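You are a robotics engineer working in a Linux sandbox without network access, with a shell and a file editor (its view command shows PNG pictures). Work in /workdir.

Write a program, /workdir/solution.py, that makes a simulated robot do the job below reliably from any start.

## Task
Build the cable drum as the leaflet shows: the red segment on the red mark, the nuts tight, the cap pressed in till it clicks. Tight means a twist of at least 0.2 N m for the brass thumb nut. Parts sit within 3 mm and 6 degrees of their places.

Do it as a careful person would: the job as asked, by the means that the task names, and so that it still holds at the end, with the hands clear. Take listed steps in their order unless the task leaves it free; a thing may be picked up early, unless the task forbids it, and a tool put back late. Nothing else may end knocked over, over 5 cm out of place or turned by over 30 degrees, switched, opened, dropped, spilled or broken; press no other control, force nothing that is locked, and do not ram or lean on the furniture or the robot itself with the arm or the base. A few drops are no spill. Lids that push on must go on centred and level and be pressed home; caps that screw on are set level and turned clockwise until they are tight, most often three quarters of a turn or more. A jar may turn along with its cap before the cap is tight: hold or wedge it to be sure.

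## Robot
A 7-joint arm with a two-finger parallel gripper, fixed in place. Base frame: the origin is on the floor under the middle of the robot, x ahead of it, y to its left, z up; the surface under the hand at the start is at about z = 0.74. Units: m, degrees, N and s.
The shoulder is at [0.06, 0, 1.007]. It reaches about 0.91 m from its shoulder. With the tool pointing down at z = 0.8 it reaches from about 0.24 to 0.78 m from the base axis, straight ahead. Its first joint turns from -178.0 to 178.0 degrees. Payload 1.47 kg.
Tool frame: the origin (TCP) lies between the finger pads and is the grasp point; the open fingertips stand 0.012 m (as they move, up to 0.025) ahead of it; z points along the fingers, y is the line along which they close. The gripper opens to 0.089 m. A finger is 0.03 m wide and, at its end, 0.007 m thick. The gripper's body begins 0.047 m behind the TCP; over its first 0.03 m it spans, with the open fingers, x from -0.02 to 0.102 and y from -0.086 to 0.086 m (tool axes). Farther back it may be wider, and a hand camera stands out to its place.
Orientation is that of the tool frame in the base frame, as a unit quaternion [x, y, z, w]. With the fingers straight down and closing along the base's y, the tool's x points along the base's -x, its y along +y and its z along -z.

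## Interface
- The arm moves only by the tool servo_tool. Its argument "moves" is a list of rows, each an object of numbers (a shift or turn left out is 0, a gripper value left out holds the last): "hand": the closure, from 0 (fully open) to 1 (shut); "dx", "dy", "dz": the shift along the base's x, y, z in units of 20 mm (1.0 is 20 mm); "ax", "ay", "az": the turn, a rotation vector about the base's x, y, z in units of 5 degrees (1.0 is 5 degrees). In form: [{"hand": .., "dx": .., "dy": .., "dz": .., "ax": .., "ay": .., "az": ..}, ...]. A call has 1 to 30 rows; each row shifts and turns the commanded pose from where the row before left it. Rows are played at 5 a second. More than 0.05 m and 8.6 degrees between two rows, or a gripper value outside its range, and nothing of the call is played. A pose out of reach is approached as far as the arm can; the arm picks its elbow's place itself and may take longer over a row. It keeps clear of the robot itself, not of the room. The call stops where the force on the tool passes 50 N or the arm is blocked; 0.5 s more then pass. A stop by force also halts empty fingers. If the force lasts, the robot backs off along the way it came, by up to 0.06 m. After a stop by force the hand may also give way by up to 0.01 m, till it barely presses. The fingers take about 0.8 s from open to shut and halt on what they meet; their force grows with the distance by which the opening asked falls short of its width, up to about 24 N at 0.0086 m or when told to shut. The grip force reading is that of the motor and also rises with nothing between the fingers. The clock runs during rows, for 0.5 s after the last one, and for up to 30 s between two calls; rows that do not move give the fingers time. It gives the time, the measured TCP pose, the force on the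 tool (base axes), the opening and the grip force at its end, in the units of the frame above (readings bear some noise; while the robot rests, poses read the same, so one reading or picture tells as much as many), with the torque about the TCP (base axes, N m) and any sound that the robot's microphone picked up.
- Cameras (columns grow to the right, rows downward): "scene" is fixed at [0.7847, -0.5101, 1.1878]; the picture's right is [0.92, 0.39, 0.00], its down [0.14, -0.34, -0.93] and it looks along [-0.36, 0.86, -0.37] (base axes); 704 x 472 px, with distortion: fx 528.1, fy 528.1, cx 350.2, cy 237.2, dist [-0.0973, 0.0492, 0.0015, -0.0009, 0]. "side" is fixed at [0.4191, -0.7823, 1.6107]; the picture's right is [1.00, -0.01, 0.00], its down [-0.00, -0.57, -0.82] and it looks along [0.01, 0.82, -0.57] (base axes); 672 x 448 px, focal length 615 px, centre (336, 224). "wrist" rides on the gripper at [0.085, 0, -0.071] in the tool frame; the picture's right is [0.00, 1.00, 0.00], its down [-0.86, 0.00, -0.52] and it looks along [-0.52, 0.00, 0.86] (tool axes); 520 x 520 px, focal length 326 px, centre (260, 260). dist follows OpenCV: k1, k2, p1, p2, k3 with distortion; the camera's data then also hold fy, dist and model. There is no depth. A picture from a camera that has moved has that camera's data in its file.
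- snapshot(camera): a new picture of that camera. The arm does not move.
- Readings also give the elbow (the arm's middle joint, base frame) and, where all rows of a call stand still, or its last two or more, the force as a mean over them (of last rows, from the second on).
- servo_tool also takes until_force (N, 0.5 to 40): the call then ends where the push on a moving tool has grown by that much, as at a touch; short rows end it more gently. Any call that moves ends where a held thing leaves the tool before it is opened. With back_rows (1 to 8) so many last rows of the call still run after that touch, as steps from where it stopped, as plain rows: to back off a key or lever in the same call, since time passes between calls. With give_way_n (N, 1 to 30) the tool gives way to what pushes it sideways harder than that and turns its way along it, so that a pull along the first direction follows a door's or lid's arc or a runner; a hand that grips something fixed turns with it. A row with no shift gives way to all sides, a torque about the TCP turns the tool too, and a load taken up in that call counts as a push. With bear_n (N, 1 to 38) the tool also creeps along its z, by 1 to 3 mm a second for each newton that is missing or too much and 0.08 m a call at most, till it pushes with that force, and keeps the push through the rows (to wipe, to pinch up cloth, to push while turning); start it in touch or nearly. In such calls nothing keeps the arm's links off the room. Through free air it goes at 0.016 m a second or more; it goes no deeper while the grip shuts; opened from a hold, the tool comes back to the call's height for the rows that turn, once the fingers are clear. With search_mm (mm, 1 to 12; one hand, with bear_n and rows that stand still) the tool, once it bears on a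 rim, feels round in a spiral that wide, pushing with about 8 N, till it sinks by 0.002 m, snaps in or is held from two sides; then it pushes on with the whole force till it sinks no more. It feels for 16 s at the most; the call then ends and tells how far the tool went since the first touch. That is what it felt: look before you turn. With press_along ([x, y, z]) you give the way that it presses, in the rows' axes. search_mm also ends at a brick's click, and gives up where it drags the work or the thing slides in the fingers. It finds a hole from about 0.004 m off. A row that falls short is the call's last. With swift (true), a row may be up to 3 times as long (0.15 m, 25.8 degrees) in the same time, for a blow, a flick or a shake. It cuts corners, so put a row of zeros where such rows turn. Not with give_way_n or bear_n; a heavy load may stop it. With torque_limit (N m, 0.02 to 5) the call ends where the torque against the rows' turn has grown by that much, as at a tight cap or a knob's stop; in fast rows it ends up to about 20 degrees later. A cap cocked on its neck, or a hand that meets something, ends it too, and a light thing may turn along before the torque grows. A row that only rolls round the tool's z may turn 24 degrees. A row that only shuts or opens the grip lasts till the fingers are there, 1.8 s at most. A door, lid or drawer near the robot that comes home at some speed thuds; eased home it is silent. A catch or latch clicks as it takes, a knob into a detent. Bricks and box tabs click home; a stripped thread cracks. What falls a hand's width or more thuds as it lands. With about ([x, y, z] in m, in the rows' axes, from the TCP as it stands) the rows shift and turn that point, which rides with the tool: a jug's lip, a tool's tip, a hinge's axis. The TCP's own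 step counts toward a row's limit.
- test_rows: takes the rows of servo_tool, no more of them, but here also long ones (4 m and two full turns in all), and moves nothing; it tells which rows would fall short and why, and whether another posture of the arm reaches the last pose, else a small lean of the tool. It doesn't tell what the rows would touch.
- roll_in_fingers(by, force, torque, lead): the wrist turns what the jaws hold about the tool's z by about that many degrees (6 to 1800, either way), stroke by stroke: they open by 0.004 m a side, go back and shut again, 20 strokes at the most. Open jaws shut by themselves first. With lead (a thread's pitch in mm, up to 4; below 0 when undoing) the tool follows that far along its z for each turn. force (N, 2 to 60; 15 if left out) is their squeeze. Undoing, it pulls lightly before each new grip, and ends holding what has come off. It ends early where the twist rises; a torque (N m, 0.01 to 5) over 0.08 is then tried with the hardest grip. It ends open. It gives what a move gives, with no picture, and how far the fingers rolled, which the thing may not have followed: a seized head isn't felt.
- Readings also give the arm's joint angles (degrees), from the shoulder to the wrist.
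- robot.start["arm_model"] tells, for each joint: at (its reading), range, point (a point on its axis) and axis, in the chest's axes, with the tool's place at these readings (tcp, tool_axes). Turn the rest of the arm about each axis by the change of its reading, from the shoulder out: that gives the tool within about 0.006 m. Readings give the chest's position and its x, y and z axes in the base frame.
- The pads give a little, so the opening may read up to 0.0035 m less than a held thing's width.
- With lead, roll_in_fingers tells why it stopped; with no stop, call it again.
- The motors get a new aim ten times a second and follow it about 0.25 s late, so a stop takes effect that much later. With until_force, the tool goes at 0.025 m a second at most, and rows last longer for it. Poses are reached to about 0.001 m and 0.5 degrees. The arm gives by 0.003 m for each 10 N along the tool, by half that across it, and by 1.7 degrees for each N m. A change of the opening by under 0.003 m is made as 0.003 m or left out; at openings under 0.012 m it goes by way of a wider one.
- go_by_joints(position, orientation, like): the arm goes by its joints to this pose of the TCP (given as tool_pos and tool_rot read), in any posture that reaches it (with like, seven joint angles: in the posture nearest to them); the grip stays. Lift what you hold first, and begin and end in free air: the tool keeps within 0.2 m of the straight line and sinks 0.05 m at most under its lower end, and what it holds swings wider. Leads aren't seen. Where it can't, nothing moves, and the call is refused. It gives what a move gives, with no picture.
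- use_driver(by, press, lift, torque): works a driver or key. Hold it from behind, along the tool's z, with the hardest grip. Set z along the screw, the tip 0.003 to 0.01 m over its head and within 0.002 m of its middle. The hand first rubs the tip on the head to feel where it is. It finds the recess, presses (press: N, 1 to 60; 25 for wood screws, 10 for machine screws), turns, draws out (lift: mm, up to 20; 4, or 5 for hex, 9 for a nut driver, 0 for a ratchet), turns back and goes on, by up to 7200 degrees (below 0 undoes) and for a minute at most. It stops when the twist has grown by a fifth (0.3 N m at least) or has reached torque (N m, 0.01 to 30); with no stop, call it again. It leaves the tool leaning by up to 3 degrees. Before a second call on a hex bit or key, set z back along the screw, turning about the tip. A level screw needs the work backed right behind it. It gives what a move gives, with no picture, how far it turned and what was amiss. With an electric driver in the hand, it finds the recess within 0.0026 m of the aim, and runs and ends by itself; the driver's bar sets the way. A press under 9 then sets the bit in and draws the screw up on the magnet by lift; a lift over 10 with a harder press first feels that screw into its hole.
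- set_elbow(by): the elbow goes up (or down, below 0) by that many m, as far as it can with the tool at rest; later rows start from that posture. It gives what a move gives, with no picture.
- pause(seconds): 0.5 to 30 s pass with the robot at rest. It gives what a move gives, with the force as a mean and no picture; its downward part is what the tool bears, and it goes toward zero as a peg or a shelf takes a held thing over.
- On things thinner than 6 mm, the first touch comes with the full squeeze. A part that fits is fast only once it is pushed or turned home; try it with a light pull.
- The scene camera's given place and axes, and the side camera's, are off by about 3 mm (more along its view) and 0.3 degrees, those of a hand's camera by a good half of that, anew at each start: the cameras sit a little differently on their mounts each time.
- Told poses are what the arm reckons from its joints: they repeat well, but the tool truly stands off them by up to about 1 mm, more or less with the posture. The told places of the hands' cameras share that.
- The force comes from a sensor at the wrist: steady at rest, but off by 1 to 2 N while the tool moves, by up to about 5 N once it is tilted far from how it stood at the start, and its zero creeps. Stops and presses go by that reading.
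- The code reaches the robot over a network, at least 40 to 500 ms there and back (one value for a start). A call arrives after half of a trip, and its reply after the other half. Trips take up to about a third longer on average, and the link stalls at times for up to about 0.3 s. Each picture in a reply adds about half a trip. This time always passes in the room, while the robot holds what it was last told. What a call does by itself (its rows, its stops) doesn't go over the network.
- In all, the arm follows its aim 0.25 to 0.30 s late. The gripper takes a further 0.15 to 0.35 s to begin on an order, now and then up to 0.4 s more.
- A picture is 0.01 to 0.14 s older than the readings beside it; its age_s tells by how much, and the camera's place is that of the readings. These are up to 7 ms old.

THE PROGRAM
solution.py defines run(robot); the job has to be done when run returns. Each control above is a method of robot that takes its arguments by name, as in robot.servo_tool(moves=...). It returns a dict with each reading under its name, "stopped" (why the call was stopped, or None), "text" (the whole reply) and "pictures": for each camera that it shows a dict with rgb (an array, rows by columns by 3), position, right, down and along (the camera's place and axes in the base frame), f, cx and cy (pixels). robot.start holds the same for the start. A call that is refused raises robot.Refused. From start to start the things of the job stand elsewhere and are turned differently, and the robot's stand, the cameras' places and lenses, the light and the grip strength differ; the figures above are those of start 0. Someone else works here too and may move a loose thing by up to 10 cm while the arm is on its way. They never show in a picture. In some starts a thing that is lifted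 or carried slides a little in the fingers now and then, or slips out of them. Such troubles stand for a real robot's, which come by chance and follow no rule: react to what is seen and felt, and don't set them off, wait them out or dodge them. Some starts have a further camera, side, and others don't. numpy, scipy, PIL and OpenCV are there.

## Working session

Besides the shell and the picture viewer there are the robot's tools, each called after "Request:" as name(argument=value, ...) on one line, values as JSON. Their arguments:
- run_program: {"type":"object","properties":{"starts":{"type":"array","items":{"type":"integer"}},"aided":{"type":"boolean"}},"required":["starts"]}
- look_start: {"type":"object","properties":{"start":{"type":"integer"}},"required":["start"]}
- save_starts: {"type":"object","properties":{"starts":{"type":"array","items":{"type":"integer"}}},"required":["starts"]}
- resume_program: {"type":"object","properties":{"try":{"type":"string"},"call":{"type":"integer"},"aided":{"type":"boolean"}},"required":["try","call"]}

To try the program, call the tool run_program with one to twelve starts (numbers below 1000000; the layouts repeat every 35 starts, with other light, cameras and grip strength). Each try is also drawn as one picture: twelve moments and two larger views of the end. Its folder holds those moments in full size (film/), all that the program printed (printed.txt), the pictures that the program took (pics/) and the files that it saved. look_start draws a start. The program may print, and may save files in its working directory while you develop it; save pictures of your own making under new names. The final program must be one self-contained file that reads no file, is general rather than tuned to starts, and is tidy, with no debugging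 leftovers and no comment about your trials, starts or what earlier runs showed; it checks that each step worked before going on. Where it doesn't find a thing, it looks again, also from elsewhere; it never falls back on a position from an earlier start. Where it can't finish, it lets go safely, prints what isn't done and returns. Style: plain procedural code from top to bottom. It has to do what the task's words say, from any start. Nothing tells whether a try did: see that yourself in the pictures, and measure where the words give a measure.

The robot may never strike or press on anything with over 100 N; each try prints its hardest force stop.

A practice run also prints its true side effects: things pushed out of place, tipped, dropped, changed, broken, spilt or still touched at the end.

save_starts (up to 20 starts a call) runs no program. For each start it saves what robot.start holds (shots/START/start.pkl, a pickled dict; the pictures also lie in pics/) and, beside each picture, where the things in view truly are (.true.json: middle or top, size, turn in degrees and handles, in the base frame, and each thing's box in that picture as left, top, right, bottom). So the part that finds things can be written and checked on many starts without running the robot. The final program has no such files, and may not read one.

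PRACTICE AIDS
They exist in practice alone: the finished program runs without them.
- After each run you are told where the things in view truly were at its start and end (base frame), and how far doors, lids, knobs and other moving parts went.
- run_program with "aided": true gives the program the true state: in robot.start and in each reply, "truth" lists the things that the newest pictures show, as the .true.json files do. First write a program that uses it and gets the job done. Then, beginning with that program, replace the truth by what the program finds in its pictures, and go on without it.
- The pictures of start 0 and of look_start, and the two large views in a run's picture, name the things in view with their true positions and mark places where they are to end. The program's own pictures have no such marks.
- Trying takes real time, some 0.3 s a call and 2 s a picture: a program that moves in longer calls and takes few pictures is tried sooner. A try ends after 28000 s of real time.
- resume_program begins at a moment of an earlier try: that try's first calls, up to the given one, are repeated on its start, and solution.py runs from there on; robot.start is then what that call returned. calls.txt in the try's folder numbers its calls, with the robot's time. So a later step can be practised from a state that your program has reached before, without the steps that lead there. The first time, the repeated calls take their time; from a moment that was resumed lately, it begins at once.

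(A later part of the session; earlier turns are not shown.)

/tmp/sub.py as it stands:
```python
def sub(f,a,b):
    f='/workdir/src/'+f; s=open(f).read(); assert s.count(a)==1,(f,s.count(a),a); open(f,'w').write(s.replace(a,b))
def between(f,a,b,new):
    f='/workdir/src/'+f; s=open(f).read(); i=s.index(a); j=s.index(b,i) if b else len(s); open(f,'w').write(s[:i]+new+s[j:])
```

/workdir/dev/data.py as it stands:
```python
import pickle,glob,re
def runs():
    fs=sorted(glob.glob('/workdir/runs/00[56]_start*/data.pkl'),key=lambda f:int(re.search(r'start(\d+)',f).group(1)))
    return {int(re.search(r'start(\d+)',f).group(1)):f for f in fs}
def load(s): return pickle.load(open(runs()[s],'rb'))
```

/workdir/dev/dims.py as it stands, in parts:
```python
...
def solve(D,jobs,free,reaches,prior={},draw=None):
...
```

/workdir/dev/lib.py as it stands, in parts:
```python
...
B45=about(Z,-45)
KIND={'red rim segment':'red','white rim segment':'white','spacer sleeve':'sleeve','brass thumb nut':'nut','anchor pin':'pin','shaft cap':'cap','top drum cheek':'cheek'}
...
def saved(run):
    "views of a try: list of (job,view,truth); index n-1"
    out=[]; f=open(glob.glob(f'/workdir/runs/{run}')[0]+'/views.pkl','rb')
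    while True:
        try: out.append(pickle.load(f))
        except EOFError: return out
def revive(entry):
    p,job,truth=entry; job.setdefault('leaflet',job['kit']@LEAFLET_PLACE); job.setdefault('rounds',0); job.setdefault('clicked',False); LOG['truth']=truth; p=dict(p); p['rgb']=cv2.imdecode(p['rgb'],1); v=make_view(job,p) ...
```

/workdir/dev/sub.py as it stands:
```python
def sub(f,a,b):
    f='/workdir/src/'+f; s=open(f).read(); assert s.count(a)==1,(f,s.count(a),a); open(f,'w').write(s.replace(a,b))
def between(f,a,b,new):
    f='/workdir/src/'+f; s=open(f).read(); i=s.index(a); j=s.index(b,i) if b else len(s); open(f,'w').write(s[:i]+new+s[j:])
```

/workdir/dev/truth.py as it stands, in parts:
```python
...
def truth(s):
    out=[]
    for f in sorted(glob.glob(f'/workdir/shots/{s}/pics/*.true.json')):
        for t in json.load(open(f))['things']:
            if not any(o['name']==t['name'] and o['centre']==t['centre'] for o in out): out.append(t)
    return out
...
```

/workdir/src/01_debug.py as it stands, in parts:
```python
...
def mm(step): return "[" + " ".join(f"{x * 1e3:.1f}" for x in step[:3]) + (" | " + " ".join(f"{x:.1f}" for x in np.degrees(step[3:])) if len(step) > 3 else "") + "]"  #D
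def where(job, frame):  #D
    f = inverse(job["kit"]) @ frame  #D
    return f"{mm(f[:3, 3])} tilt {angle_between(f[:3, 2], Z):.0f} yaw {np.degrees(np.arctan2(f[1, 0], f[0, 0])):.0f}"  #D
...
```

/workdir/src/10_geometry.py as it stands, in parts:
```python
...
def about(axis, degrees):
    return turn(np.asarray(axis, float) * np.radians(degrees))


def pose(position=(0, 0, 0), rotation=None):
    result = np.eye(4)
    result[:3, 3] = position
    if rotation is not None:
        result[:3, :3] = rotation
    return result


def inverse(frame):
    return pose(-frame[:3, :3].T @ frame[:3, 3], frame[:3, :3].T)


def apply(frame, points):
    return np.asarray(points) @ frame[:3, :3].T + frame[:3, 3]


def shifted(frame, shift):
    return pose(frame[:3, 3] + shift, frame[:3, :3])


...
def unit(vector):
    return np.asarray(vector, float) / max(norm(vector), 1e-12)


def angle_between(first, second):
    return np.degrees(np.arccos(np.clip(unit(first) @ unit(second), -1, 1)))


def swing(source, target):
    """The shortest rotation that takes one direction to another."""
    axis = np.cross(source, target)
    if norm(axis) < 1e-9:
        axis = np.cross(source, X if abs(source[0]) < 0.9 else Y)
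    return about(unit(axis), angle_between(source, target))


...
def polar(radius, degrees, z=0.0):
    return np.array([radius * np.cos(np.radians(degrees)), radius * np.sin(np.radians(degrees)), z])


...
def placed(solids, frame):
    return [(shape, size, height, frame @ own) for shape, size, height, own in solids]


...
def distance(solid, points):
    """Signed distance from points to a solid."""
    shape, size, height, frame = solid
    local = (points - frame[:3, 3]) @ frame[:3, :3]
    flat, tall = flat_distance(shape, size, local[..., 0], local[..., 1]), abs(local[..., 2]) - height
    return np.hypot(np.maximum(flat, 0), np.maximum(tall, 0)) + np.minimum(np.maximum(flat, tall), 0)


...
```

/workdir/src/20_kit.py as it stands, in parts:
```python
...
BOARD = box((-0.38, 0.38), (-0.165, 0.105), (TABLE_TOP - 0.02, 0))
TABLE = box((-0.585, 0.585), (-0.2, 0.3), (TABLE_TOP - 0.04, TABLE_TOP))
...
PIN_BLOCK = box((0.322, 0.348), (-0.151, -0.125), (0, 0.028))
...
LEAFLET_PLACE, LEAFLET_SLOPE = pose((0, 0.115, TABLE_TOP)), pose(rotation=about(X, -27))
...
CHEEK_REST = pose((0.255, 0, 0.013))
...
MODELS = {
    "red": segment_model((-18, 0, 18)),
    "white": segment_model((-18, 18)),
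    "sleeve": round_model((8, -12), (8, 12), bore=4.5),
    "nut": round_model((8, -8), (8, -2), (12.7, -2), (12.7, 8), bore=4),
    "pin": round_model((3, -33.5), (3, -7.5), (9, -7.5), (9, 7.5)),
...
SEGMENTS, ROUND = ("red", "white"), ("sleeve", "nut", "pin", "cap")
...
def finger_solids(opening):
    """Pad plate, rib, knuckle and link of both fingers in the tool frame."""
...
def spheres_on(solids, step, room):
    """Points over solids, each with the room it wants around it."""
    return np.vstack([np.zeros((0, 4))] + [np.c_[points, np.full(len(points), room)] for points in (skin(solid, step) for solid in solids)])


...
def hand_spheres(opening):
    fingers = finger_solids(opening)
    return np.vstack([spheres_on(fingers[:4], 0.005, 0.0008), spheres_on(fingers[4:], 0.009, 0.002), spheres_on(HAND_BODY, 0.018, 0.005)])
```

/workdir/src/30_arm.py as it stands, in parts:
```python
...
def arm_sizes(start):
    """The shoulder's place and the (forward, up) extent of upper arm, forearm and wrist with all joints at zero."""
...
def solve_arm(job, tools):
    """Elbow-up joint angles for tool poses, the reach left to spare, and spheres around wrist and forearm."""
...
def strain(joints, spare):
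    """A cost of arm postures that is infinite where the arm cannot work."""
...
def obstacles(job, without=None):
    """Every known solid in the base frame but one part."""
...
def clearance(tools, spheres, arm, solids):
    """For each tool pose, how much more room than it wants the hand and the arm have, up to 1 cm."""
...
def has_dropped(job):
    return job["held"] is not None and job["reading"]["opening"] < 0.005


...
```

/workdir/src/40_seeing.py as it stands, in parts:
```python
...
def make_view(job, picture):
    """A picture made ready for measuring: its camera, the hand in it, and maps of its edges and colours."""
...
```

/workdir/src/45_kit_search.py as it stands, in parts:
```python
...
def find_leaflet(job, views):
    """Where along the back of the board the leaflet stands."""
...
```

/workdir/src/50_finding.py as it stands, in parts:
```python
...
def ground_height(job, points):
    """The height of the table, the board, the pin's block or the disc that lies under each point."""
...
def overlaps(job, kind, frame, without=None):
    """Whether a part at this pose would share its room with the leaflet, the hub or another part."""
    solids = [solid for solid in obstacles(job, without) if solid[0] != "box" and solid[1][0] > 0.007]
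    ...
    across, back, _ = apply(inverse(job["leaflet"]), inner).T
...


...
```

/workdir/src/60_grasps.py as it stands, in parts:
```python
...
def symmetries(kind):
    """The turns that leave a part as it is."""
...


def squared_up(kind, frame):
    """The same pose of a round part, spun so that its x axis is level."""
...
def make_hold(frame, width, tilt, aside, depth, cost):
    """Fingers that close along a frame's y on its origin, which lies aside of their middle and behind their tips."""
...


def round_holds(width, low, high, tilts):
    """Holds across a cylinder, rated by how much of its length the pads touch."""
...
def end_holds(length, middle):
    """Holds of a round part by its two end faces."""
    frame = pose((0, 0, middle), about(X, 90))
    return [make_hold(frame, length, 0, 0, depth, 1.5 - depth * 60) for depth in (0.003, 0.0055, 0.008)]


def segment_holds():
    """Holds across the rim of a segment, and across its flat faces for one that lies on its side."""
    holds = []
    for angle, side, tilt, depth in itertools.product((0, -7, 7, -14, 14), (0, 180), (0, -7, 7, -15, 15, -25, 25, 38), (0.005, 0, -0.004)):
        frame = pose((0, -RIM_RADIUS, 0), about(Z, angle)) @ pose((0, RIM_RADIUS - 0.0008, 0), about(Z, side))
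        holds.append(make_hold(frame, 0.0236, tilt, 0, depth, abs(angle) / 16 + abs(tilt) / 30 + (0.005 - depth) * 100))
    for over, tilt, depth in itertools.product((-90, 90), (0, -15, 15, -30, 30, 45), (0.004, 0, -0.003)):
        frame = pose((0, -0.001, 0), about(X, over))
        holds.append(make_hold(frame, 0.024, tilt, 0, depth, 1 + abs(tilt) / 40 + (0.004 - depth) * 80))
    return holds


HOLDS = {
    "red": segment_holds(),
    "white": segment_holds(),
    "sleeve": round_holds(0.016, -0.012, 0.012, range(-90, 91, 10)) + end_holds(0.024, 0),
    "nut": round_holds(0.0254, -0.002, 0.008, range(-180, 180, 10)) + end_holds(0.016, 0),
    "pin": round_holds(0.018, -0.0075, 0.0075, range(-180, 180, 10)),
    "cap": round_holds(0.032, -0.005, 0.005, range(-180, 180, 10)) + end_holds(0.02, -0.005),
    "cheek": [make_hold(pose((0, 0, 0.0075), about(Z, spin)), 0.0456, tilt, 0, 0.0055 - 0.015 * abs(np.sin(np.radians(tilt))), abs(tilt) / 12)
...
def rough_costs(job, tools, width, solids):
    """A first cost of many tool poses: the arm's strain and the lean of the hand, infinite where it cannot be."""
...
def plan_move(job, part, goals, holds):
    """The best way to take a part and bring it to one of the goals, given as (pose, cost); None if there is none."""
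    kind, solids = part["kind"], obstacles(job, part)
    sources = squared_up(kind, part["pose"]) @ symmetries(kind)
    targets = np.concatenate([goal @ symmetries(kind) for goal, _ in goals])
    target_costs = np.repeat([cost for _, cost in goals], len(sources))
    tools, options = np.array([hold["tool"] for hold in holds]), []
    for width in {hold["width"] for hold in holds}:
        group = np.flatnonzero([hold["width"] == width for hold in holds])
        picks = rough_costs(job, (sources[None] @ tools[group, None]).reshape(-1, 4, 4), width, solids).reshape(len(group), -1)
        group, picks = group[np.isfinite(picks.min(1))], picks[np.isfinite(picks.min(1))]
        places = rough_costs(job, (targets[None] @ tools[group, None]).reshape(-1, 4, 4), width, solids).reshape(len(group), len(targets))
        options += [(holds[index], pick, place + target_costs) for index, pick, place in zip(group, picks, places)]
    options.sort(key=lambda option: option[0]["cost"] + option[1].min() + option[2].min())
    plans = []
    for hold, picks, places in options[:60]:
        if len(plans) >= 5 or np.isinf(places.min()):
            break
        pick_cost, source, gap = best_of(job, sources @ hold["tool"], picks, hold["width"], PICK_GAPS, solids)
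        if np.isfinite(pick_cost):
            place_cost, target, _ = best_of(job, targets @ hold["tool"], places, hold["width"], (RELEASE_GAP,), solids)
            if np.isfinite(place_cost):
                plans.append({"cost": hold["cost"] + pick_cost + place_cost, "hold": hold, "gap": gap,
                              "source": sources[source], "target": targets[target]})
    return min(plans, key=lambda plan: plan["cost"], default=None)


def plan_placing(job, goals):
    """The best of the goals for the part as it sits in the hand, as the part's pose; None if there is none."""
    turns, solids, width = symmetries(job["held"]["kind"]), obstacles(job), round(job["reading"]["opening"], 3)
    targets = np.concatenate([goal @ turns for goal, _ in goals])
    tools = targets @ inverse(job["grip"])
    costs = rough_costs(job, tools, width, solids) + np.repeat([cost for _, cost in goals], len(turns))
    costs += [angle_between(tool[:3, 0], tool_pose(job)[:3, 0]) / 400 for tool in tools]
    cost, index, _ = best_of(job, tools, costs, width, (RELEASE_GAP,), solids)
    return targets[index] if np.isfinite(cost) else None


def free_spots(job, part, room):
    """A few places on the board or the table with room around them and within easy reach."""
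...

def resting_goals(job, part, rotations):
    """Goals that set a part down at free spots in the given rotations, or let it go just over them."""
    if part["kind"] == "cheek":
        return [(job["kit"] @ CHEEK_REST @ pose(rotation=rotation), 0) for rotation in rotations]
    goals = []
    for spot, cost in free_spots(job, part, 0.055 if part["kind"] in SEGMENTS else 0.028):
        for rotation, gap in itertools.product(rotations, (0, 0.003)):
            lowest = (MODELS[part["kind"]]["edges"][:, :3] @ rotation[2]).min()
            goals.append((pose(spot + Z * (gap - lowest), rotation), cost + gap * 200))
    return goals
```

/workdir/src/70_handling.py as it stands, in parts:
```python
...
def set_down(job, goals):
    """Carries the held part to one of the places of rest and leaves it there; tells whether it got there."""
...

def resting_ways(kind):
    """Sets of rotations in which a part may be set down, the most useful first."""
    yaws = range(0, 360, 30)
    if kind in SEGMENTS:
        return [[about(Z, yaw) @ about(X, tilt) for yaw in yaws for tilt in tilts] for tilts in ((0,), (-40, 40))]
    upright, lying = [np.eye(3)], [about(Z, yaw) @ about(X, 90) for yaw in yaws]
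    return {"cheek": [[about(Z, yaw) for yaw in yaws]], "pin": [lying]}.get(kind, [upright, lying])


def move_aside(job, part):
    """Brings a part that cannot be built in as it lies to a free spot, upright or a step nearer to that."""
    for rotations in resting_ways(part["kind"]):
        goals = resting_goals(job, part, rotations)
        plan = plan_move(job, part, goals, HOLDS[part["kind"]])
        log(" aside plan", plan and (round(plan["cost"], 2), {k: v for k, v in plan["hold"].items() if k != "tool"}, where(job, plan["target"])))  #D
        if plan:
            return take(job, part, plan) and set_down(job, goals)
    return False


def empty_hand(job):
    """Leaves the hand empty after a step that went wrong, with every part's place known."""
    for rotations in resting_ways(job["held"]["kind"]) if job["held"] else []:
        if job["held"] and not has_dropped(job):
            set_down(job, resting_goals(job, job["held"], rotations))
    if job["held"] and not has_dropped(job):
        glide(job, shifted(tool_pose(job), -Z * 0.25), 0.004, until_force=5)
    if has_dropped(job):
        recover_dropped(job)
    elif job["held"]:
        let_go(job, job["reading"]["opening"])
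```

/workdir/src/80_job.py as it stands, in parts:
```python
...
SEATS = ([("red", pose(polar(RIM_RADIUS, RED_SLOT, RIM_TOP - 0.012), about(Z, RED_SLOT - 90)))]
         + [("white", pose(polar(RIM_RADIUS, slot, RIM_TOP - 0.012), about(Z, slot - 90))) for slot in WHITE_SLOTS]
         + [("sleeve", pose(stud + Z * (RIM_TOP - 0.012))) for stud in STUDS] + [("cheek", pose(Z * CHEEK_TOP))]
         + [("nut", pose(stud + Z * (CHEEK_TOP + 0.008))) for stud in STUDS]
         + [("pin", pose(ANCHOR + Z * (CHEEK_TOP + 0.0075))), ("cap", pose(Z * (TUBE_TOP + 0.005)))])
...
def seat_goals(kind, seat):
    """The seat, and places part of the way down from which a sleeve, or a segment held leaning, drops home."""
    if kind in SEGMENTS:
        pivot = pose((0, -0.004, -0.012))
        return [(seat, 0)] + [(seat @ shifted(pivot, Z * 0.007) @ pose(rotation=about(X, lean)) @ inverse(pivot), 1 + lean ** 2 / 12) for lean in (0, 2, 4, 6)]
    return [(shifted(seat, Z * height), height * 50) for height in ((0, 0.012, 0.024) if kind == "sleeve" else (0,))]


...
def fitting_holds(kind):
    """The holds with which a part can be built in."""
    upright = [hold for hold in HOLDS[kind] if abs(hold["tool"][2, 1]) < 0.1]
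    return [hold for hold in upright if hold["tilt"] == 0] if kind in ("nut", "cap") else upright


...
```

View /workdir/view/a.png

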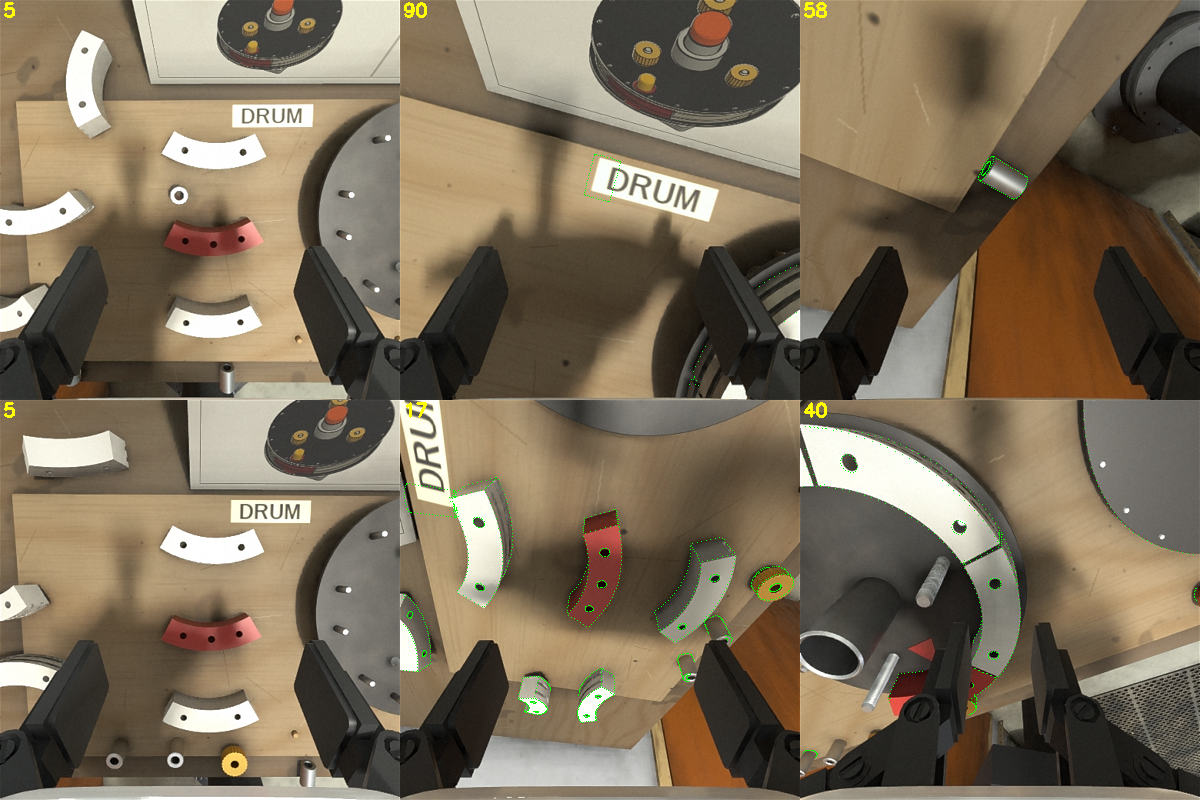

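```bash
cd /workdir && cat > /tmp/e.py <<'EOF'
exec(open('/workdir/dev/sub.py').read())
# explicit goals
sub('60_grasps.py','''    targets = np.concatenate([goal @ symmetries(kind) for goal, _ in goals])
    target_costs = np.repeat([cost for _, cost in goals], len(sources))
''','''    targets, target_costs = map(np.array, zip(*goals))
''')
sub('60_grasps.py','''    turns, solids, width = symmetries(job["held"]["kind"]), obstacles(job), round(job["reading"]["opening"], 3)
    targets = np.concatenate([goal @ turns for goal, _ in goals])
    tools = targets @ inverse(job["grip"])
    costs = rough_costs(job, tools, width, solids) + np.repeat([cost for _, cost in goals], len(turns))
''','''    solids, width = obstacles(job), round(job["reading"]["opening"], 3)
    targets, costs = map(np.array, zip(*goals))
    tools = targets @ inverse(job["grip"])
    costs = costs + rough_costs(job, tools, width, solids)
''')
sub('60_grasps.py','''    frame = pose((0, 0, middle), about(X, 90))
    return [make_hold(frame, length, 0, 0, depth, 1.5 - depth * 60) for depth in (0.003, 0.0055, 0.008)]
''','''    frame = pose((0, 0, middle), np.c_[Y, Z, X])
    return [make_hold(frame, length, 0, aside, depth, 1.5 - depth * 100 + abs(aside) * 60)
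            for aside in (0, -0.005, 0.005, -0.01, 0.01) for depth in (-0.002, 0.002, 0.005)]
''')
between('60_grasps.py','def resting_goals',None,'''# For each kind, the tilts at which it may be let go, as (tilt it settles at, tilts), the most useful attitude first.
RESTS = {"red": [(0, (0,)), (0, (30, 40))], "white": [(0, (0,)), (0, (30, 40))], "cheek": [(0, (0,))],
         "sleeve": [(0, (0, 15)), (90, (90, 70))], "nut": [(0, (0, 12, 24)), (90, (90, 102, 55))],
         "cap": [(0, (0, 12, 24)), (90, (80, 100))], "pin": [(90, (90, 75, 105, 60, 120))]}


def resting_goals(job, part, settled, tilts):
    """Goals that set a part down at free spots, or let it go just over them; a lying part points away from the robot."""
    kind, goals = part["kind"], []
    if kind == "cheek":
        return [(job["kit"] @ CHEEK_REST @ pose(rotation=about(Z, yaw)), 0) for yaw in range(0, 360, 30)]
    for spot, cost in free_spots(job, part, 0.055 if kind in SEGMENTS else 0.035):
        inward = (job["arm"]["shoulder"] - spot) * [1, 1, 0]
        for yaw, tilt in itertools.product(range(0, 360, 20), {side * tilt for tilt in tilts for side in (-1, 1)}):
            rotation = about(Z, yaw) @ about(X if kind in SEGMENTS else Y, tilt)
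            awkward = abs(abs(tilt) - settled) / 20 + (angle_between(rotation[:, 2] * [1, 1, 0], inward) / 90 if settled else 0)
            lowest = (MODELS[kind]["edges"][:, :3] @ rotation[2]).min()
            goals += [(pose(spot + Z * (gap - lowest), rotation), cost + awkward + gap * 250) for gap in (0, 0.003, 0.007)]
    return goals
''')
between('70_handling.py','def resting_ways','def move_aside','')
sub('70_handling.py','''    for rotations in resting_ways(part["kind"]):
        goals = resting_goals(job, part, rotations)
''','''    for rest in RESTS[part["kind"]]:
        goals = resting_goals(job, part, *rest)
''')
sub('70_handling.py','''    for rotations in resting_ways(job["held"]["kind"]) if job["held"] else []:
        if job["held"] and not has_dropped(job):
            set_down(job, resting_goals(job, job["held"], rotations))
''','''    for rest in RESTS[job["held"]["kind"]] if job["held"] else []:
        if job["held"] and not has_dropped(job):
            set_down(job, resting_goals(job, job["held"], *rest))
''')
sub('80_job.py','''    """The seat, and places part of the way down from which a sleeve, or a segment held leaning, drops home."""''','''    """The seat, and places part of the way down from which a sleeve, the pin, or a segment held leaning drops home."""''')
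sub('80_job.py','''    return [(shifted(seat, Z * height), height * 50) for height in ((0, 0.012, 0.024) if kind == "sleeve" else (0,))]
''','''    heights = {"sleeve": (0, 0.012, 0.024), "pin": (0, 0.006, 0.012)}.get(kind, (0,))
    return [(seat @ pose(Z * height, about(Z, spin)), height * 50) for height in heights for spin in (range(0, 360, 15) if kind in ROUND else (0,))]
''')
EOF
python3 /tmp/e.py && cat > dev/t_regrasp.py <<'EOF'
# Monte Carlo of the planner: t_regrasp.py kind state [n]
exec(open('/workdir/dev/lib.py').read())
kind,states=sys.argv[1],sys.argv[2].split(','); N=int(sys.argv[3]) if len(sys.argv)>3 else 12
job,v=revive(saved('016_start13')[4]); job['held']=None
from truth import truth
KITS=[]
for s in range(35):
    ch=[t for t in truth(s) if t['name']=='top drum cheek'][0]; KITS.append(pose(np.r_[ch['centre'][:2],.7533]-B45@[.255,0,0],B45))
rng=np.random.default_rng(1)
def rest(kind,uv,R):
    p=apply(job['kit'],(*uv,0)); hull=MODELS[kind]['edges'][:,:3]@R.T
    p[2]=(ground_height(job,p+hull)-hull[:,2]).max(); return pose(p,R)
for state in states:
  place,tilt=state.split(':'); tilt=float(tilt); res=[]; t0=time.time()
  for trial in range(N):
    s=rng.integers(35); job['kit']=KITS[s]; job['leaflet']=job['kit']@LEAFLET_PLACE@pose((rng.uniform(-.05,.06),.008,0))
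    idx=[i for i,(k,_) in enumerate(SEATS) if k==kind]; i=rng.choice(idx)
    job['parts']=[dict(kind=k,pose=job['kit']@f,built=True) for k,f in SEATS[:i]]
    if i<9: job['parts'].append(dict(kind='cheek',pose=job['kit']@CHEEK_REST,built=False))
    for _ in range(999):
        yaw=rng.uniform(0,360)
        if place=='strip': uv=(rng.uniform(-.38,.22),rng.uniform(-.197,-.173))
        elif place=='front': uv=(rng.uniform(-.2,.37),rng.uniform(-.16,-.105))
        elif place=='left': uv=(rng.uniform(-.44,-.15),rng.uniform(-.16,.1))
        elif place=='back': uv=(rng.uniform(-.42,-.2),rng.uniform(.115,.15))
        elif place=='right': uv=(rng.uniform(.36,.47),rng.uniform(-.18,-.04))
        R=about(Z,yaw)@about(X,tilt); f=rest(kind,uv,R); low=apply(f,MODELS[kind]['edges'][:,:3])
        flat=abs(low[:,2].min()-ground_height(job,f[:3,3]))<.0005
        if flat and min(distance(o,low).min() for o in obstacles(job))>-.0003 and not overlaps(job,kind,f): break
    part=dict(kind=kind,pose=f,built=False); job['parts'].append(part); seq=[]; first=f"s{s} seat{i} {mm(np.array(uv))} yaw{yaw+45:.0f}"
    for step in range(4):
        plan=plan_move(job,part,seat_goals(kind,job['kit']@SEATS[i][1]),fitting_holds(kind))
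        if plan: seq.append(f"seat({plan['cost']:.1f},{plan['hold']['tilt']})"); break
        for r in RESTS[kind]:
            plan=plan_move(job,part,resting_goals(job,part,*r),HOLDS[kind])
            if plan: break
        if not plan: seq.append('STUCK '+first); break
        T=plan['target']; a=T[:3,2]; t=angle_between(a,Z); seq.append(f"{t:.0f}({plan['cost']:.1f},{plan['hold']['tilt']})")
        R=swing(a,Z if r[0]==0 else unit(a*[1,1,0]))@T[:3,:3] if not(kind=='nut' and 50<t<60) else T[:3,:3]
        part['pose']=rest(kind,apply(inverse(job['kit']),T[:3,3])[:2],R)
    else: seq.append('LOOP '+first)
    res.append(seq)
  ok=[len(r) for r in res if r[-1].startswith('seat')]
  print(kind,state,'ok',len(ok),'/',N,'steps',np.bincount(ok,minlength=2)[1:],f'{(time.time()-t0)/N:.1f}s','e.g.',' '.join(res[0]),'|',' '.join(res[1]))
  for r in [r for r in res if not r[-1].startswith('seat')][:4]: print('    ',' '.join(r))
EOF
(python3 dev/t_regrasp.py pin front:90,right:90,strip:90,front:180,front:0 10 > /tmp/a.txt 2>&1 &  python3 dev/t_regrasp.py nut strip:90,strip:52,strip:180,strip:0,front:90,front:180 10 > /tmp/b.txt 2>&1; wait); cat /tmp/a.txt /tmp/b.txt
```

```text
pin front:90 ok 9 / 10 steps [7 2] 4.3s e.g. seat(4.0,70) | seat(3.1,-70)
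     STUCK s3 seat13 [-12.1 -116.6] yaw239
pin right:90 ok 10 / 10 steps [5 5] 7.5s e.g. seat(3.0,-50) | 90(1.3,100) seat(3.5,-70)
pin strip:90 ok 9 / 10 steps [7 2] 3.2s e.g. seat(5.9,60) | seat(3.0,30)
     STUCK s3 seat13 [-76.4 -178.2] yaw93
pin front:180 ok 10 / 10 steps [ 0 10] 10.4s e.g. 120(3.3,-160) seat(2.8,-70) | 120(4.2,-160) seat(2.7,-70)
pin front:0 ok 10 / 10 steps [10] 2.6s e.g. seat(0.4,0) | seat(0.4,0)
nut strip:90 ok 10 / 10 steps [0 8 2] 6.4s e.g. 24(4.8,80) seat(0.0,0) | 24(5.2,80) seat(0.0,0)
nut strip:52 ok 10 / 10 steps [ 0 10] 13.6s e.g. 0(0.9,-40) seat(0.0,0) | 0(1.5,-50) seat(0.0,0)
nut strip:180 ok 9 / 10 steps [0 0 9] 8.8s e.g. 102(5.6,130) 24(3.8,80) seat(0.0,0) | 102(5.7,130) 24(4.2,80) seat(0.0,0)
     STUCK s3 seat11 [-76.4 -178.2] yaw93
nut strip:0 ok 10 / 10 steps [8 2] 0.7s e.g. 0(0.3,-10) seat(0.0,0) | seat(0.4,0)
nut front:90 ok 10 / 10 steps [ 0 10] 2.3s e.g. 24(2.4,50) seat(0.0,0) | 24(2.6,-80) seat(0.0,0)
nut front:180 ok 10 / 10 steps [ 0  0 10] 4.1s e.g. 102(5.2,-170) 24(2.6,50) seat(0.0,0) | 102(5.4,-130) 24(3.0,-70) seat(0.0,0)
```

```bash
cd /workdir && cat > /tmp/t.py <<'EOF'
src=open('/workdir/dev/t_regrasp.py').read().split('for state in states')[0]
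import sys; sys.argv=['','pin','x']; exec(src)
print([ (s,(KITS[s][:2,3]*1e3).round().astype(int).tolist()) for s in range(35)])
job['kit']=KITS[3]; job['leaflet']=job['kit']@LEAFLET_PLACE
job['parts']=[dict(kind=k,pose=job['kit']@f,built=True) for k,f in SEATS[:13]]
for uv,yaw in (((-.012,-.1166),239),((-.0764,-.178),93)):
    f=rest('pin',uv,about(Z,yaw-45)@about(X,90)); part=dict(kind='pin',pose=f,built=False)
    print(f[:3,3],where(job,f))
    for h in HOLDS['pin']:
        if h['tilt'] in(90,70,110) and h['aside']==0:
            T=squared_up('pin',f)@symmetries('pin')@h['tool']; T=T[T[:,2,2]<-.9]; T=T[abs(T[:,2,1])<.01]
            for t in T:
                j,sp,arm=solve_arm(job,[t]); S=obstacles(job)
                r=[clearance([t],hand_spheres(.026),arm,[s])[0] for s in S]; k=np.argmin(r)
                print(h['tilt'],round(h['cost'],2),j[0].round(),strain(j,sp),round(r[k]*1e3,1),S[k][:3])
EOF
python3 /tmp/t.py | cut -c1-900 | head -30
```

```text
[(0, [507, 316]), (1, [578, 386]), (2, [437, 386]), (3, [437, 316]), (4, [543, 351]), (5, [543, 351]), (6, [543, 351]), (7, [543, 422]), (8, [507, 386]), (9, [578, 386]), (10, [472, 280]), (11, [507, 245]), (12, [472, 422]), (13, [613, 351]), (14, [401, 351]), (15, [543, 422]), (16, [543, 422]), (17, [613, 351]), (18, [507, 386]), (19, [578, 316]), (20, [613, 351]), (21, [613, 351]), (22, [543, 210]), (23, [507, 386]), (24, [507, 386]), (25, [613, 351]), (26, [543, 210]), (27, [578, 245]), (28, [401, 351]), (29, [543, 351]), (30, [401, 351]), (31, [507, 245]), (32, [472, 351]), (33, [578, 386]), (34, [507, 316])]
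[0.346 0.242 0.762] [-12.0 -116.6 9.0] tilt 90 yaw -121
70 0.98 [ 49.  10.   0. 137. -23.  47. -37.] [0.] -12.4 ('disc', (0.1,), 0.0175)
70 0.28 [ 49.  10.   0. 137. -23.  46. -37.] [0.] -12.8 ('disc', (0.1,), 0.0175)
70 0.0 [ 49.  11.   0. 137. -23.  46. -37.] [0.] -12.5 ('disc', (0.1,), 0.0175)
70 0.04 [ 49.  11.   0. 138. -23.  46. -37.] [0.] -12.8 ('disc', (0.1,), 0.0175)
70 0.08 [ 48.  11.   0. 138. -23.  45. -37.] [0.] -12.5 ('disc', (0.1,), 0.0175)
90 0.04 [ 40.   3.   0. 149.   0.  28. -64.] [0.] -12.1 ('arc', (0.094, 0.072, np.float64(0.5131268000863328)), 0.012)
90 0.0 [ 40.   3.   0. 149.   0.  28. -64.] [0.] -10.4 ('disc', (0.1,), 0.0175)
90 0.04 [ 40.   4.   0. 149.   0.  28. -64.] [0.] -11.9 ('arc', (0.094, 0.072, np.float64(0.5131268000863328)), 0.012)
90 0.08 [ 40.   4.   0. 149.   0.  27. -64.] [0.] -12.3 ('arc', (0.094, 0.072, np.float64(0.5131268000863328)), 0.012)
110 0.98 [  34.    1.    0.  152.   46.   27. -111.] [0.369] -8.5 ('disc', (0.1,), 0.0175)
110 0.22 [  35.    2.    0.  152.   46.   26. -111.] [0.374] -8.9 ('disc', (0.1,), 0.0175)
110 0.0 [  35.    2.    0.  152.   47.   26. -112.] [0.379] -9.4 ('arc', (0.094, 0.072, np.float64(0.5131268000863328)), 0.012)
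110 0.04 [  35.    3.    0.  152.   47.   26. -112.] [0.384] -11.0 ('arc', (0.094, 0.072, np.float64(0.5131268000863328)), 0.012)
110 0.08 [  35.    3.    0.  152.   48.   26. -112.] [0.389] -11.5 ('arc', (0.094, 0.072, np.float64(0.5131268000863328)), 0.012)
[0.257 0.244 0.749] [-76.4 -178.0 -4.0] tilt 90 yaw 93
70 0.98 [ 42.  -2.   0. 157.  39.  33.  49.] [0.351] -8.5 ('box', (np.float64(0.38), np.float64(0.135)), np.float64(0.0165))
70 0.28 [ 42.  -1.   0. 157.  39.  33.  49.] [0.35] -8.5 ('box', (np.float64(0.38), np.float64(0.135)), np.float64(0.0165))
70 0.0 [ 42.  -1.   0. 157.  40.  32.  49.] [0.349] -8.5 ('box', (np.float64(0.38), np.float64(0.135)), np.float64(0.0165))
70 0.04 [ 42.  -0.   0. 157.  40.  32.  48.] [0.348] -8.5 ('box', (np.float64(0.38), np.float64(0.135)), np.float64(0.0165))
70 0.08 [ 42.   0.   0. 157.  41.  32.  48.] [0.347] -8.5 ('box', (np.float64(0.38), np.float64(0.135)), np.float64(0.0165))
90 0.04 [ 51.  -4.   0. 161.  -0.  23.  93.] [0.544] -6.7 ('box', (np.float64(0.38), np.float64(0.135)), np.float64(0.0165))
90 0.0 [ 51.  -4.   0. 161.  -0.  23.  93.] [0.545] -8.6 ('box', (np.float64(0.38), np.float64(0.135)), np.float64(0.0165))
90 0.04 [ 51.  -3.   0. 161.  -0.  22.  93.] [0.546] -8.6 ('box', (np.float64(0.38), np.float64(0.135)), np.float64(0.0165))
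90 0.08 [ 51.  -3.   0. 161.  -0.  22.  93.] [0.546] -8.6 ('box', (np.float64(0.38), np.float64(0.135)), np.float64(0.0165))
110 0.98 [ 61.  -0.   0. 155. -35.  35. 134.] [1.121] -7.2 ('box', (np.float64(0.38), np.float64(0.135)), np.float64(0.0165))
110 0.22 [ 61.  -0.   0. 155. -36.  35. 134.] [1.129] -7.5 ('box', (np.float64(0.38), np.float64(0.135)), np.float64(0.0165))
110 0.0 [ 61.   0.   0. 155. -36.  34. 135.] [1.136] -7.7 ('box', (np.float64(0.38), np.float64(0.135)), np.float64(0.0165))
110 0.04 [ 61.   1.   0. 155. -37.  34. 135.] [1.144] -8.1 ('box', (np.float64(0.38), np.float64(0.135)), np.float64(0.0165))
```

```bash
cd /workdir && cat > /tmp/e.py <<'EOF'
exec(open('/workdir/dev/sub.py').read())
sub('60_grasps.py','''def segment_holds():''','''def shank_holds():
    """Holds of the pin by the end of its shank, with its head clear of the fingers."""
    head = spheres_on(MODELS["pin"]["solids"][-1:], 0.003, 0)[:, :3]
    return [dict(hold, cost=hold["cost"] + 2) for hold in round_holds(0.006, -0.0335, -0.0215, range(-170, 180, 20))
            if min(distance(solid, head).min() for solid in placed(finger_solids(0.006), hold["tool"])) > 0.002]


def segment_holds():''')
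sub('60_grasps.py','''range(-180, 180, 10)),
    "cap"''','''range(-180, 180, 10)) + shank_holds() + end_holds(0.041, -0.013),
    "cap"''')
sub('80_job.py','''if abs(hold["tool"][2, 1]) < 0.1]''','''if abs(hold["tool"][2, 1]) < 0.1 and hold["width"] > 0.01]''')
sub('30_arm.py','job["reading"]["opening"] < 0.005','job["reading"]["opening"] < 0.003')
EOF
python3 /tmp/e.py; (python3 dev/t_regrasp.py white back:90,back:-90,left:90,strip:90,strip:-90,back:0 8 > /tmp/a.txt 2>&1 &  (python3 dev/t_regrasp.py pin front:90,strip:90 10;python3 dev/t_regrasp.py sleeve strip:90,strip:0,back:90 12; python3 dev/t_regrasp.py cap front:90,front:180,strip:0 6) > /tmp/b.txt 2>&1; wait); cat /tmp/a.txt /tmp/b.txt; python3 - <<'EOF'
exec(open('/workdir/dev/lib.py').read())
for e in saved('016_start3')[148:150]+saved('016_start13')[59:60]: print(e[1]['reading']['opening'])
EOF
grep -n "left the tool" runs/016_start*/calls.txt | cut -c1-400
```

```text
white back:90 ok 3 / 8 steps [0 3] 0.2s e.g. STUCK s16 seat3 [-237.9 129.3] yaw197 | 40(4.9,0) seat(0.0,0)
     STUCK s16 seat3 [-237.9 129.3] yaw197
     STUCK s32 seat1 [-386.9 131.9] yaw392
     STUCK s12 seat5 [-414.6 138.6] yaw257
     STUCK s15 seat5 [-274.7 123.6] yaw364
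white back:-90 ok 1 / 8 steps [0 1] 0.1s e.g. STUCK s2 seat2 [-321.4 127.9] yaw176 | STUCK s5 seat1 [-375.7 149.6] yaw384
     STUCK s2 seat2 [-321.4 127.9] yaw176
     STUCK s5 seat1 [-375.7 149.6] yaw384
     STUCK s23 seat4 [-416.3 132.3] yaw226
     STUCK s20 seat5 [-416.3 125.6] yaw371
white left:90 ok 8 / 8 steps [0 8] 0.8s e.g. 40(4.9,0) seat(0.0,0) | 40(4.9,0) seat(0.0,0)
white strip:90 ok 8 / 8 steps [0 8] 0.8s e.g. 40(4.9,0) seat(2.0,-7) | 40(5.0,0) seat(2.1,-7)
white strip:-90 ok 8 / 8 steps [0 8] 0.7s e.g. 40(6.0,0) seat(1.5,-7) | 40(6.1,0) seat(3.4,0)
white back:0 ok 5 / 8 steps [3 2] 0.2s e.g. STUCK s13 seat5 [-380.3 143.8] yaw224 | 0(3.8,38) seat(1.6,7)
     STUCK s13 seat5 [-380.3 143.8] yaw224
     STUCK s15 seat5 [-397.5 133.3] yaw59
     STUCK s5 seat4 [-321.9 140.6] yaw381
pin front:90 ok 10 / 10 steps [7 3] 3.3s e.g. seat(4.0,70) | seat(3.1,-70)
pin strip:90 ok 10 / 10 steps [6 4] 3.8s e.g. seat(4.6,70) | seat(3.4,-70)
sleeve strip:90 ok 11 / 12 steps [8 3] 1.1s e.g. seat(5.0,-60) | 15(7.4,80) seat(1.2,0)
     STUCK s28 seat6 [-73.5 -178.9] yaw228
sleeve strip:0 ok 12 / 12 steps [12] 1.0s e.g. seat(1.1,-10) | seat(1.9,-30)
sleeve back:90 ok 11 / 12 steps [7 4] 0.9s e.g. seat(6.0,-40) | seat(3.6,-60)
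     STUCK s20 seat8 [-322.6 122.3] yaw314
cap front:90 ok 6 / 6 steps [0 5 1] 3.3s e.g. 12(3.5,70) seat(0.7,0) | 24(3.0,-70) seat(0.7,0)
cap front:180 ok 6 / 6 steps [0 0 6] 4.3s e.g. 100(5.3,-130) 24(2.2,-70) seat(0.7,0) | 100(4.6,-130) 24(2.2,-70) seat(0.7,0)
cap strip:0 ok 6 / 6 steps [5 1] 0.9s e.g. seat(0.7,0) | seat(0.7,0)
0.0889
0.0889
0.0888
```

```bash
cd /workdir && cat dev/tab.py dev/truth.py | head -40; python3 - <<'EOF'
import sys; sys.path.insert(0,'/workdir/dev')
from truth import truth
for t in truth(18):
    if t['tilt']>5: print({k:v for k,v in t.items() if k!='box'})
for t in truth(34):
    if t['tilt']>5: print({k:v for k,v in t.items() if k!='box'})
EOF
```

```text
import sys; sys.path.insert(0,'dev')
from truth import *
# board frame: origin at hub, u along the board (toward the cheek), v away from robot
u=np.array([1,-1])/2**.5; v=np.array([1,1])/2**.5
for s in range(35):
    T=truth(s)
    ch=[t for t in T if t['name']=='top drum cheek'][0]
    hub=np.array(ch['centre'][:2])-0.255*u
    out=[]
    for n,a in [('red rim segment','R'),('white rim segment','W'),('spacer sleeve','S'),('brass thumb nut','N'),('anchor pin','P'),('shaft cap','C')]:
        for t in T:
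            if t['name']==n:
                d=np.array(t['centre'][:2])-hub
                out.append(f"{a}({d@u*1000:.0f},{d@v*1000:.0f},{t['centre'][2]*1000-753:.0f}"+(f",y{t['yaw']+45:.0f}" if a in'RW' or t['tilt'] else '')+(f",T{t['tilt']}" if t['tilt'] else '')+')')
    print(s,' '.join(out))
    for t in T:
        if t['name'] in('drum parts board',) and s<16: print('   ',t, (np.array(t['centre'][:2])-hub)@u,(np.array(t['centre'][:2])-hub)@v)
import pickle,json,glob,numpy as np
def truth(s):
    out=[]
    for f in sorted(glob.glob(f'/workdir/shots/{s}/pics/*.true.json')):
        for t in json.load(open(f))['things']:
            if not any(o['name']==t['name'] and o['centre']==t['centre'] for o in out): out.append(t)
    return out
if __name__=='__main__':
  names=set()
  for s in range(35):
    st=pickle.load(open(f'/workdir/shots/{s}/start.pkl','rb'))
    T=truth(s)
    names|={t['name'] for t in T}
    hub=[t for t in T if t['name']=='drum hub']
    ch=[t for t in T if t['name']=='top drum cheek']
    w=st['pictures']['wrist']
    print(s,len(st['pictures']),st['tool_pos'],'hub',(hub[0]['centre'],hub[0]['yaw']) if hub else None,'ch',(ch[0]['centre'],ch[0]['yaw']) if ch else None,len(T),w['f'],w.get('dist'), round(st['arm_model']['point'][0][0],3), st['chest position'])
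  print(names)
{'name': 'white rim segment', 'centre': [0.229, 0.664, 0.763], 'size': [0.092, 0.031, 0.024], 'yaw': -39.0, 'tilt': 14, 'foot_top_z': [0.739, 0.786]}
{'name': 'white rim segment', 'centre': [0.381, 0.708, 0.755], 'size': [0.092, 0.031, 0.024], 'yaw': 143.0, 'tilt': 90, 'foot_top_z': [0.734, 0.777]}
{'name': 'spacer sleeve', 'centre': [0.315, 0.308, 0.748], 'size': [0.016, 0.016, 0.024], 'yaw': -43.0, 'tilt': 91, 'foot_top_z': [0.738, 0.758]}
{'name': 'brass thumb nut', 'centre': [0.424, 0.223, 0.752], 'size': [0.026, 0.026, 0.016], 'yaw': -35.0, 'tilt': 66, 'foot_top_z': [0.735, 0.77]}
{'name': 'spacer sleeve', 'centre': [0.165, 0.54, 0.748], 'size': [0.016, 0.016, 0.024], 'yaw': 48.0, 'tilt': 90, 'foot_top_z': [0.738, 0.758]}
{'name': 'spacer sleeve', 'centre': [0.383, 0.172, 0.748], 'size': [0.016, 0.016, 0.024], 'yaw': -44.0, 'tilt': 90, 'foot_top_z': [0.738, 0.758]}
{'name': 'brass thumb nut', 'centre': [0.318, 0.255, 0.752], 'size': [0.026, 0.026, 0.016], 'yaw': -107.0, 'tilt': 55, 'foot_top_z': [0.733, 0.77]}
{'name': 'brass thumb nut', 'centre': [0.511, 0.063, 0.751], 'size': [0.026, 0.026, 0.016], 'yaw': -76.0, 'tilt': 55, 'foot_top_z': [0.732, 0.771]}
```

```bash
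cd /workdir && cat > dev/t_layouts.py <<'EOF'
# plans every layout offline from approximate true poses: t_layouts.py starts...
exec(open('/workdir/dev/lib.py').read())
from truth import truth
job,v=revive(saved('016_start13')[4]); job['held']=None
def mid(kind): P=MODELS[kind]['edges'][:,:3]; return (P.min(0)+P.max(0))/2
def true_pose(kind,t,rng):
    best=None
    for d in range(0,360,5) if t['tilt']>2 else [0]:
        R=about(polar(1,d),t['tilt']); x=np.linalg.solve(np.c_[R[:,0],R[:,1],-polar(1,t['yaw']),][[0,1,2]][:, :3]+1e-9*np.eye(3),Z*0) if 0 else None
        n=R[:,2]; h=polar(1,t['yaw']+(178 if kind in SEGMENTS else 0))
        if abs(n[2])>.05: x=unit(h-Z*(h@n)/n[2])
        elif abs(h@n)<.05: x=unit(h-n*(h@n))
        else: continue
        R=np.c_[x,np.cross(n,x),n]; f=pose(np.array(t['centre'])-R@mid(kind)-Z*.0005,R); P=apply(f,MODELS[kind]['edges'][:,:3])
        D=[distance(s,P).min() for s in placed([BOARD,TABLE,PIN_BLOCK],job['kit'])]; c=-min(min(D),0)+min(abs(x) for x in D)*.3+rng.uniform(0,.0007)
        if best is None or c<best[0]: best=(c,f)
    return best[1]
def rest(kind,p,R):
    p=p.copy(); hull=MODELS[kind]['edges'][:,:3]@R.T
    p[2]=(ground_height(job,p+hull)-hull[:,2]).max(); return pose(p,R)
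def setup(s):
    T=truth(s); rng=np.random.default_rng(s); st=pickle.load(open(f'/workdir/shots/{s}/start.pkl','rb'))
    ch=[t for t in T if t['name']=='top drum cheek'][0]; job['kit']=pose(np.r_[ch['centre'][:2],.7528]-B45@[.255,0,0],B45)
    job['reading']=st; job['arm']=arm_sizes(st); job['mount']=np.eye(4)
    job['leaflet']=find_leaflet(job,[make_view(job,p) for p in st['pictures'].values()])
    job['parts']=[dict(kind=KIND[t['name']],pose=true_pose(KIND[t['name']],t,rng),built=False,tries=0) for t in T if t['name'] in KIND and t is not ch]
    job['parts'].append(dict(kind='cheek',pose=job['kit']@CHEEK_REST@pose(rotation=about(Z,ch['yaw']+45)),built=False,tries=0))
def simulate(s):
    setup(s); out=[]
    for kind,seat in SEATS:
        seat=job['kit']@seat; seq=[]
        for attempt in range(8):
            loose=[p for p in job['parts'] if p['kind']==kind and not p['built']]
            if not loose: break
            part=min(loose,key=lambda p:p['tries']); part['tries']+=1
            plan=plan_move(job,part,seat_goals(kind,seat),fitting_holds(kind))
            if plan: part['pose'],part['built']=seat,True; seq.append(f"{plan['cost']:.0f}"); break
            for r in RESTS[kind]:
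                plan=plan_move(job,part,resting_goals(job,part,*r),HOLDS[kind])
                if plan: break
            if not plan: seq.append('STUCK'+where(job,part['pose'])); continue
            T=plan['target']; a=T[:3,2]; t=angle_between(a,Z); seq.append(f"a{t:.0f}({plan['cost']:.0f})"); part['tries']-=.7
            part['pose']=rest(kind,T[:3,3],swing(a,Z if r[0]==0 else unit(a*[1,1,0]))@T[:3,:3])
        else: part['pose'],part['built']=seat,True; seq=sorted(set(seq))+['FAIL']
        if len(seq)>1: out.append(kind+':'+','.join(seq))
    print(s,' '.join(out),flush=True)
if __name__=='__main__':
    for s in map(int,sys.argv[1:]): simulate(s)
EOF
(python3 dev/t_layouts.py $(seq 0 17) > /tmp/a.txt 2>&1 & python3 dev/t_layouts.py $(seq 18 34) > /tmp/b.txt 2>&1; wait); cat /tmp/a.txt /tmp/b.txt | cut -c1-330
```

```text
0 
1 nut:a24(3),1
2 nut:a24(5),0
3 sleeve:a15(6),1
4 white:a0(3),0
5 nut:a0(1),0 pin:a90(3),3
6 
7 white:a0(4),0 nut:a24(7),a0(0),0
8 white:a40(5),0
9 
10 
11 nut:a24(3),0
12 
13 
14 sleeve:a15(5),1 nut:a24(5),a24(4),0
15 white:a0(2),0
16 white:STUCK[-385.3 99.2 11.4] tilt 17 yaw 15,1 white:STUCK[-385.3 99.2 11.4] tilt 17 yaw 15,FAIL nut:a24(7),0
17 white:STUCK[-351.4 122.6 -1.3] tilt 0 yaw -176,0 white:STUCK[-351.4 122.6 -1.3] tilt 0 yaw -176,FAIL nut:a90(5),0 nut:a24(2),0
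18 white:STUCK[-316.3 138.6 -2.9] tilt 90 yaw 5,0 white:STUCK[-316.3 138.6 -2.9] tilt 90 yaw 5,FAIL nut:a12(1),0
19 white:a40(5),0 nut:a12(3),0
20 white:a0(4),0 nut:a12(2),1
21 nut:a24(7),0
22 
23 nut:a0(4),0 nut:a24(2),0
24 
25 white:a0(3),5
26 nut:a24(7),a0(2),0
27 pin:a120(4),3
28 sleeve:a15(6),6
29 white:STUCK[-286.0 118.2 2.5] tilt 28 yaw 178,0 white:STUCK[-286.0 118.2 2.5] tilt 28 yaw 178,FAIL
30 white:a40(6),0
31 sleeve:a90(3),0
32 sleeve:a15(4),6
33 white:a0(2),0
34 nut:a24(5),a12(3),0
```

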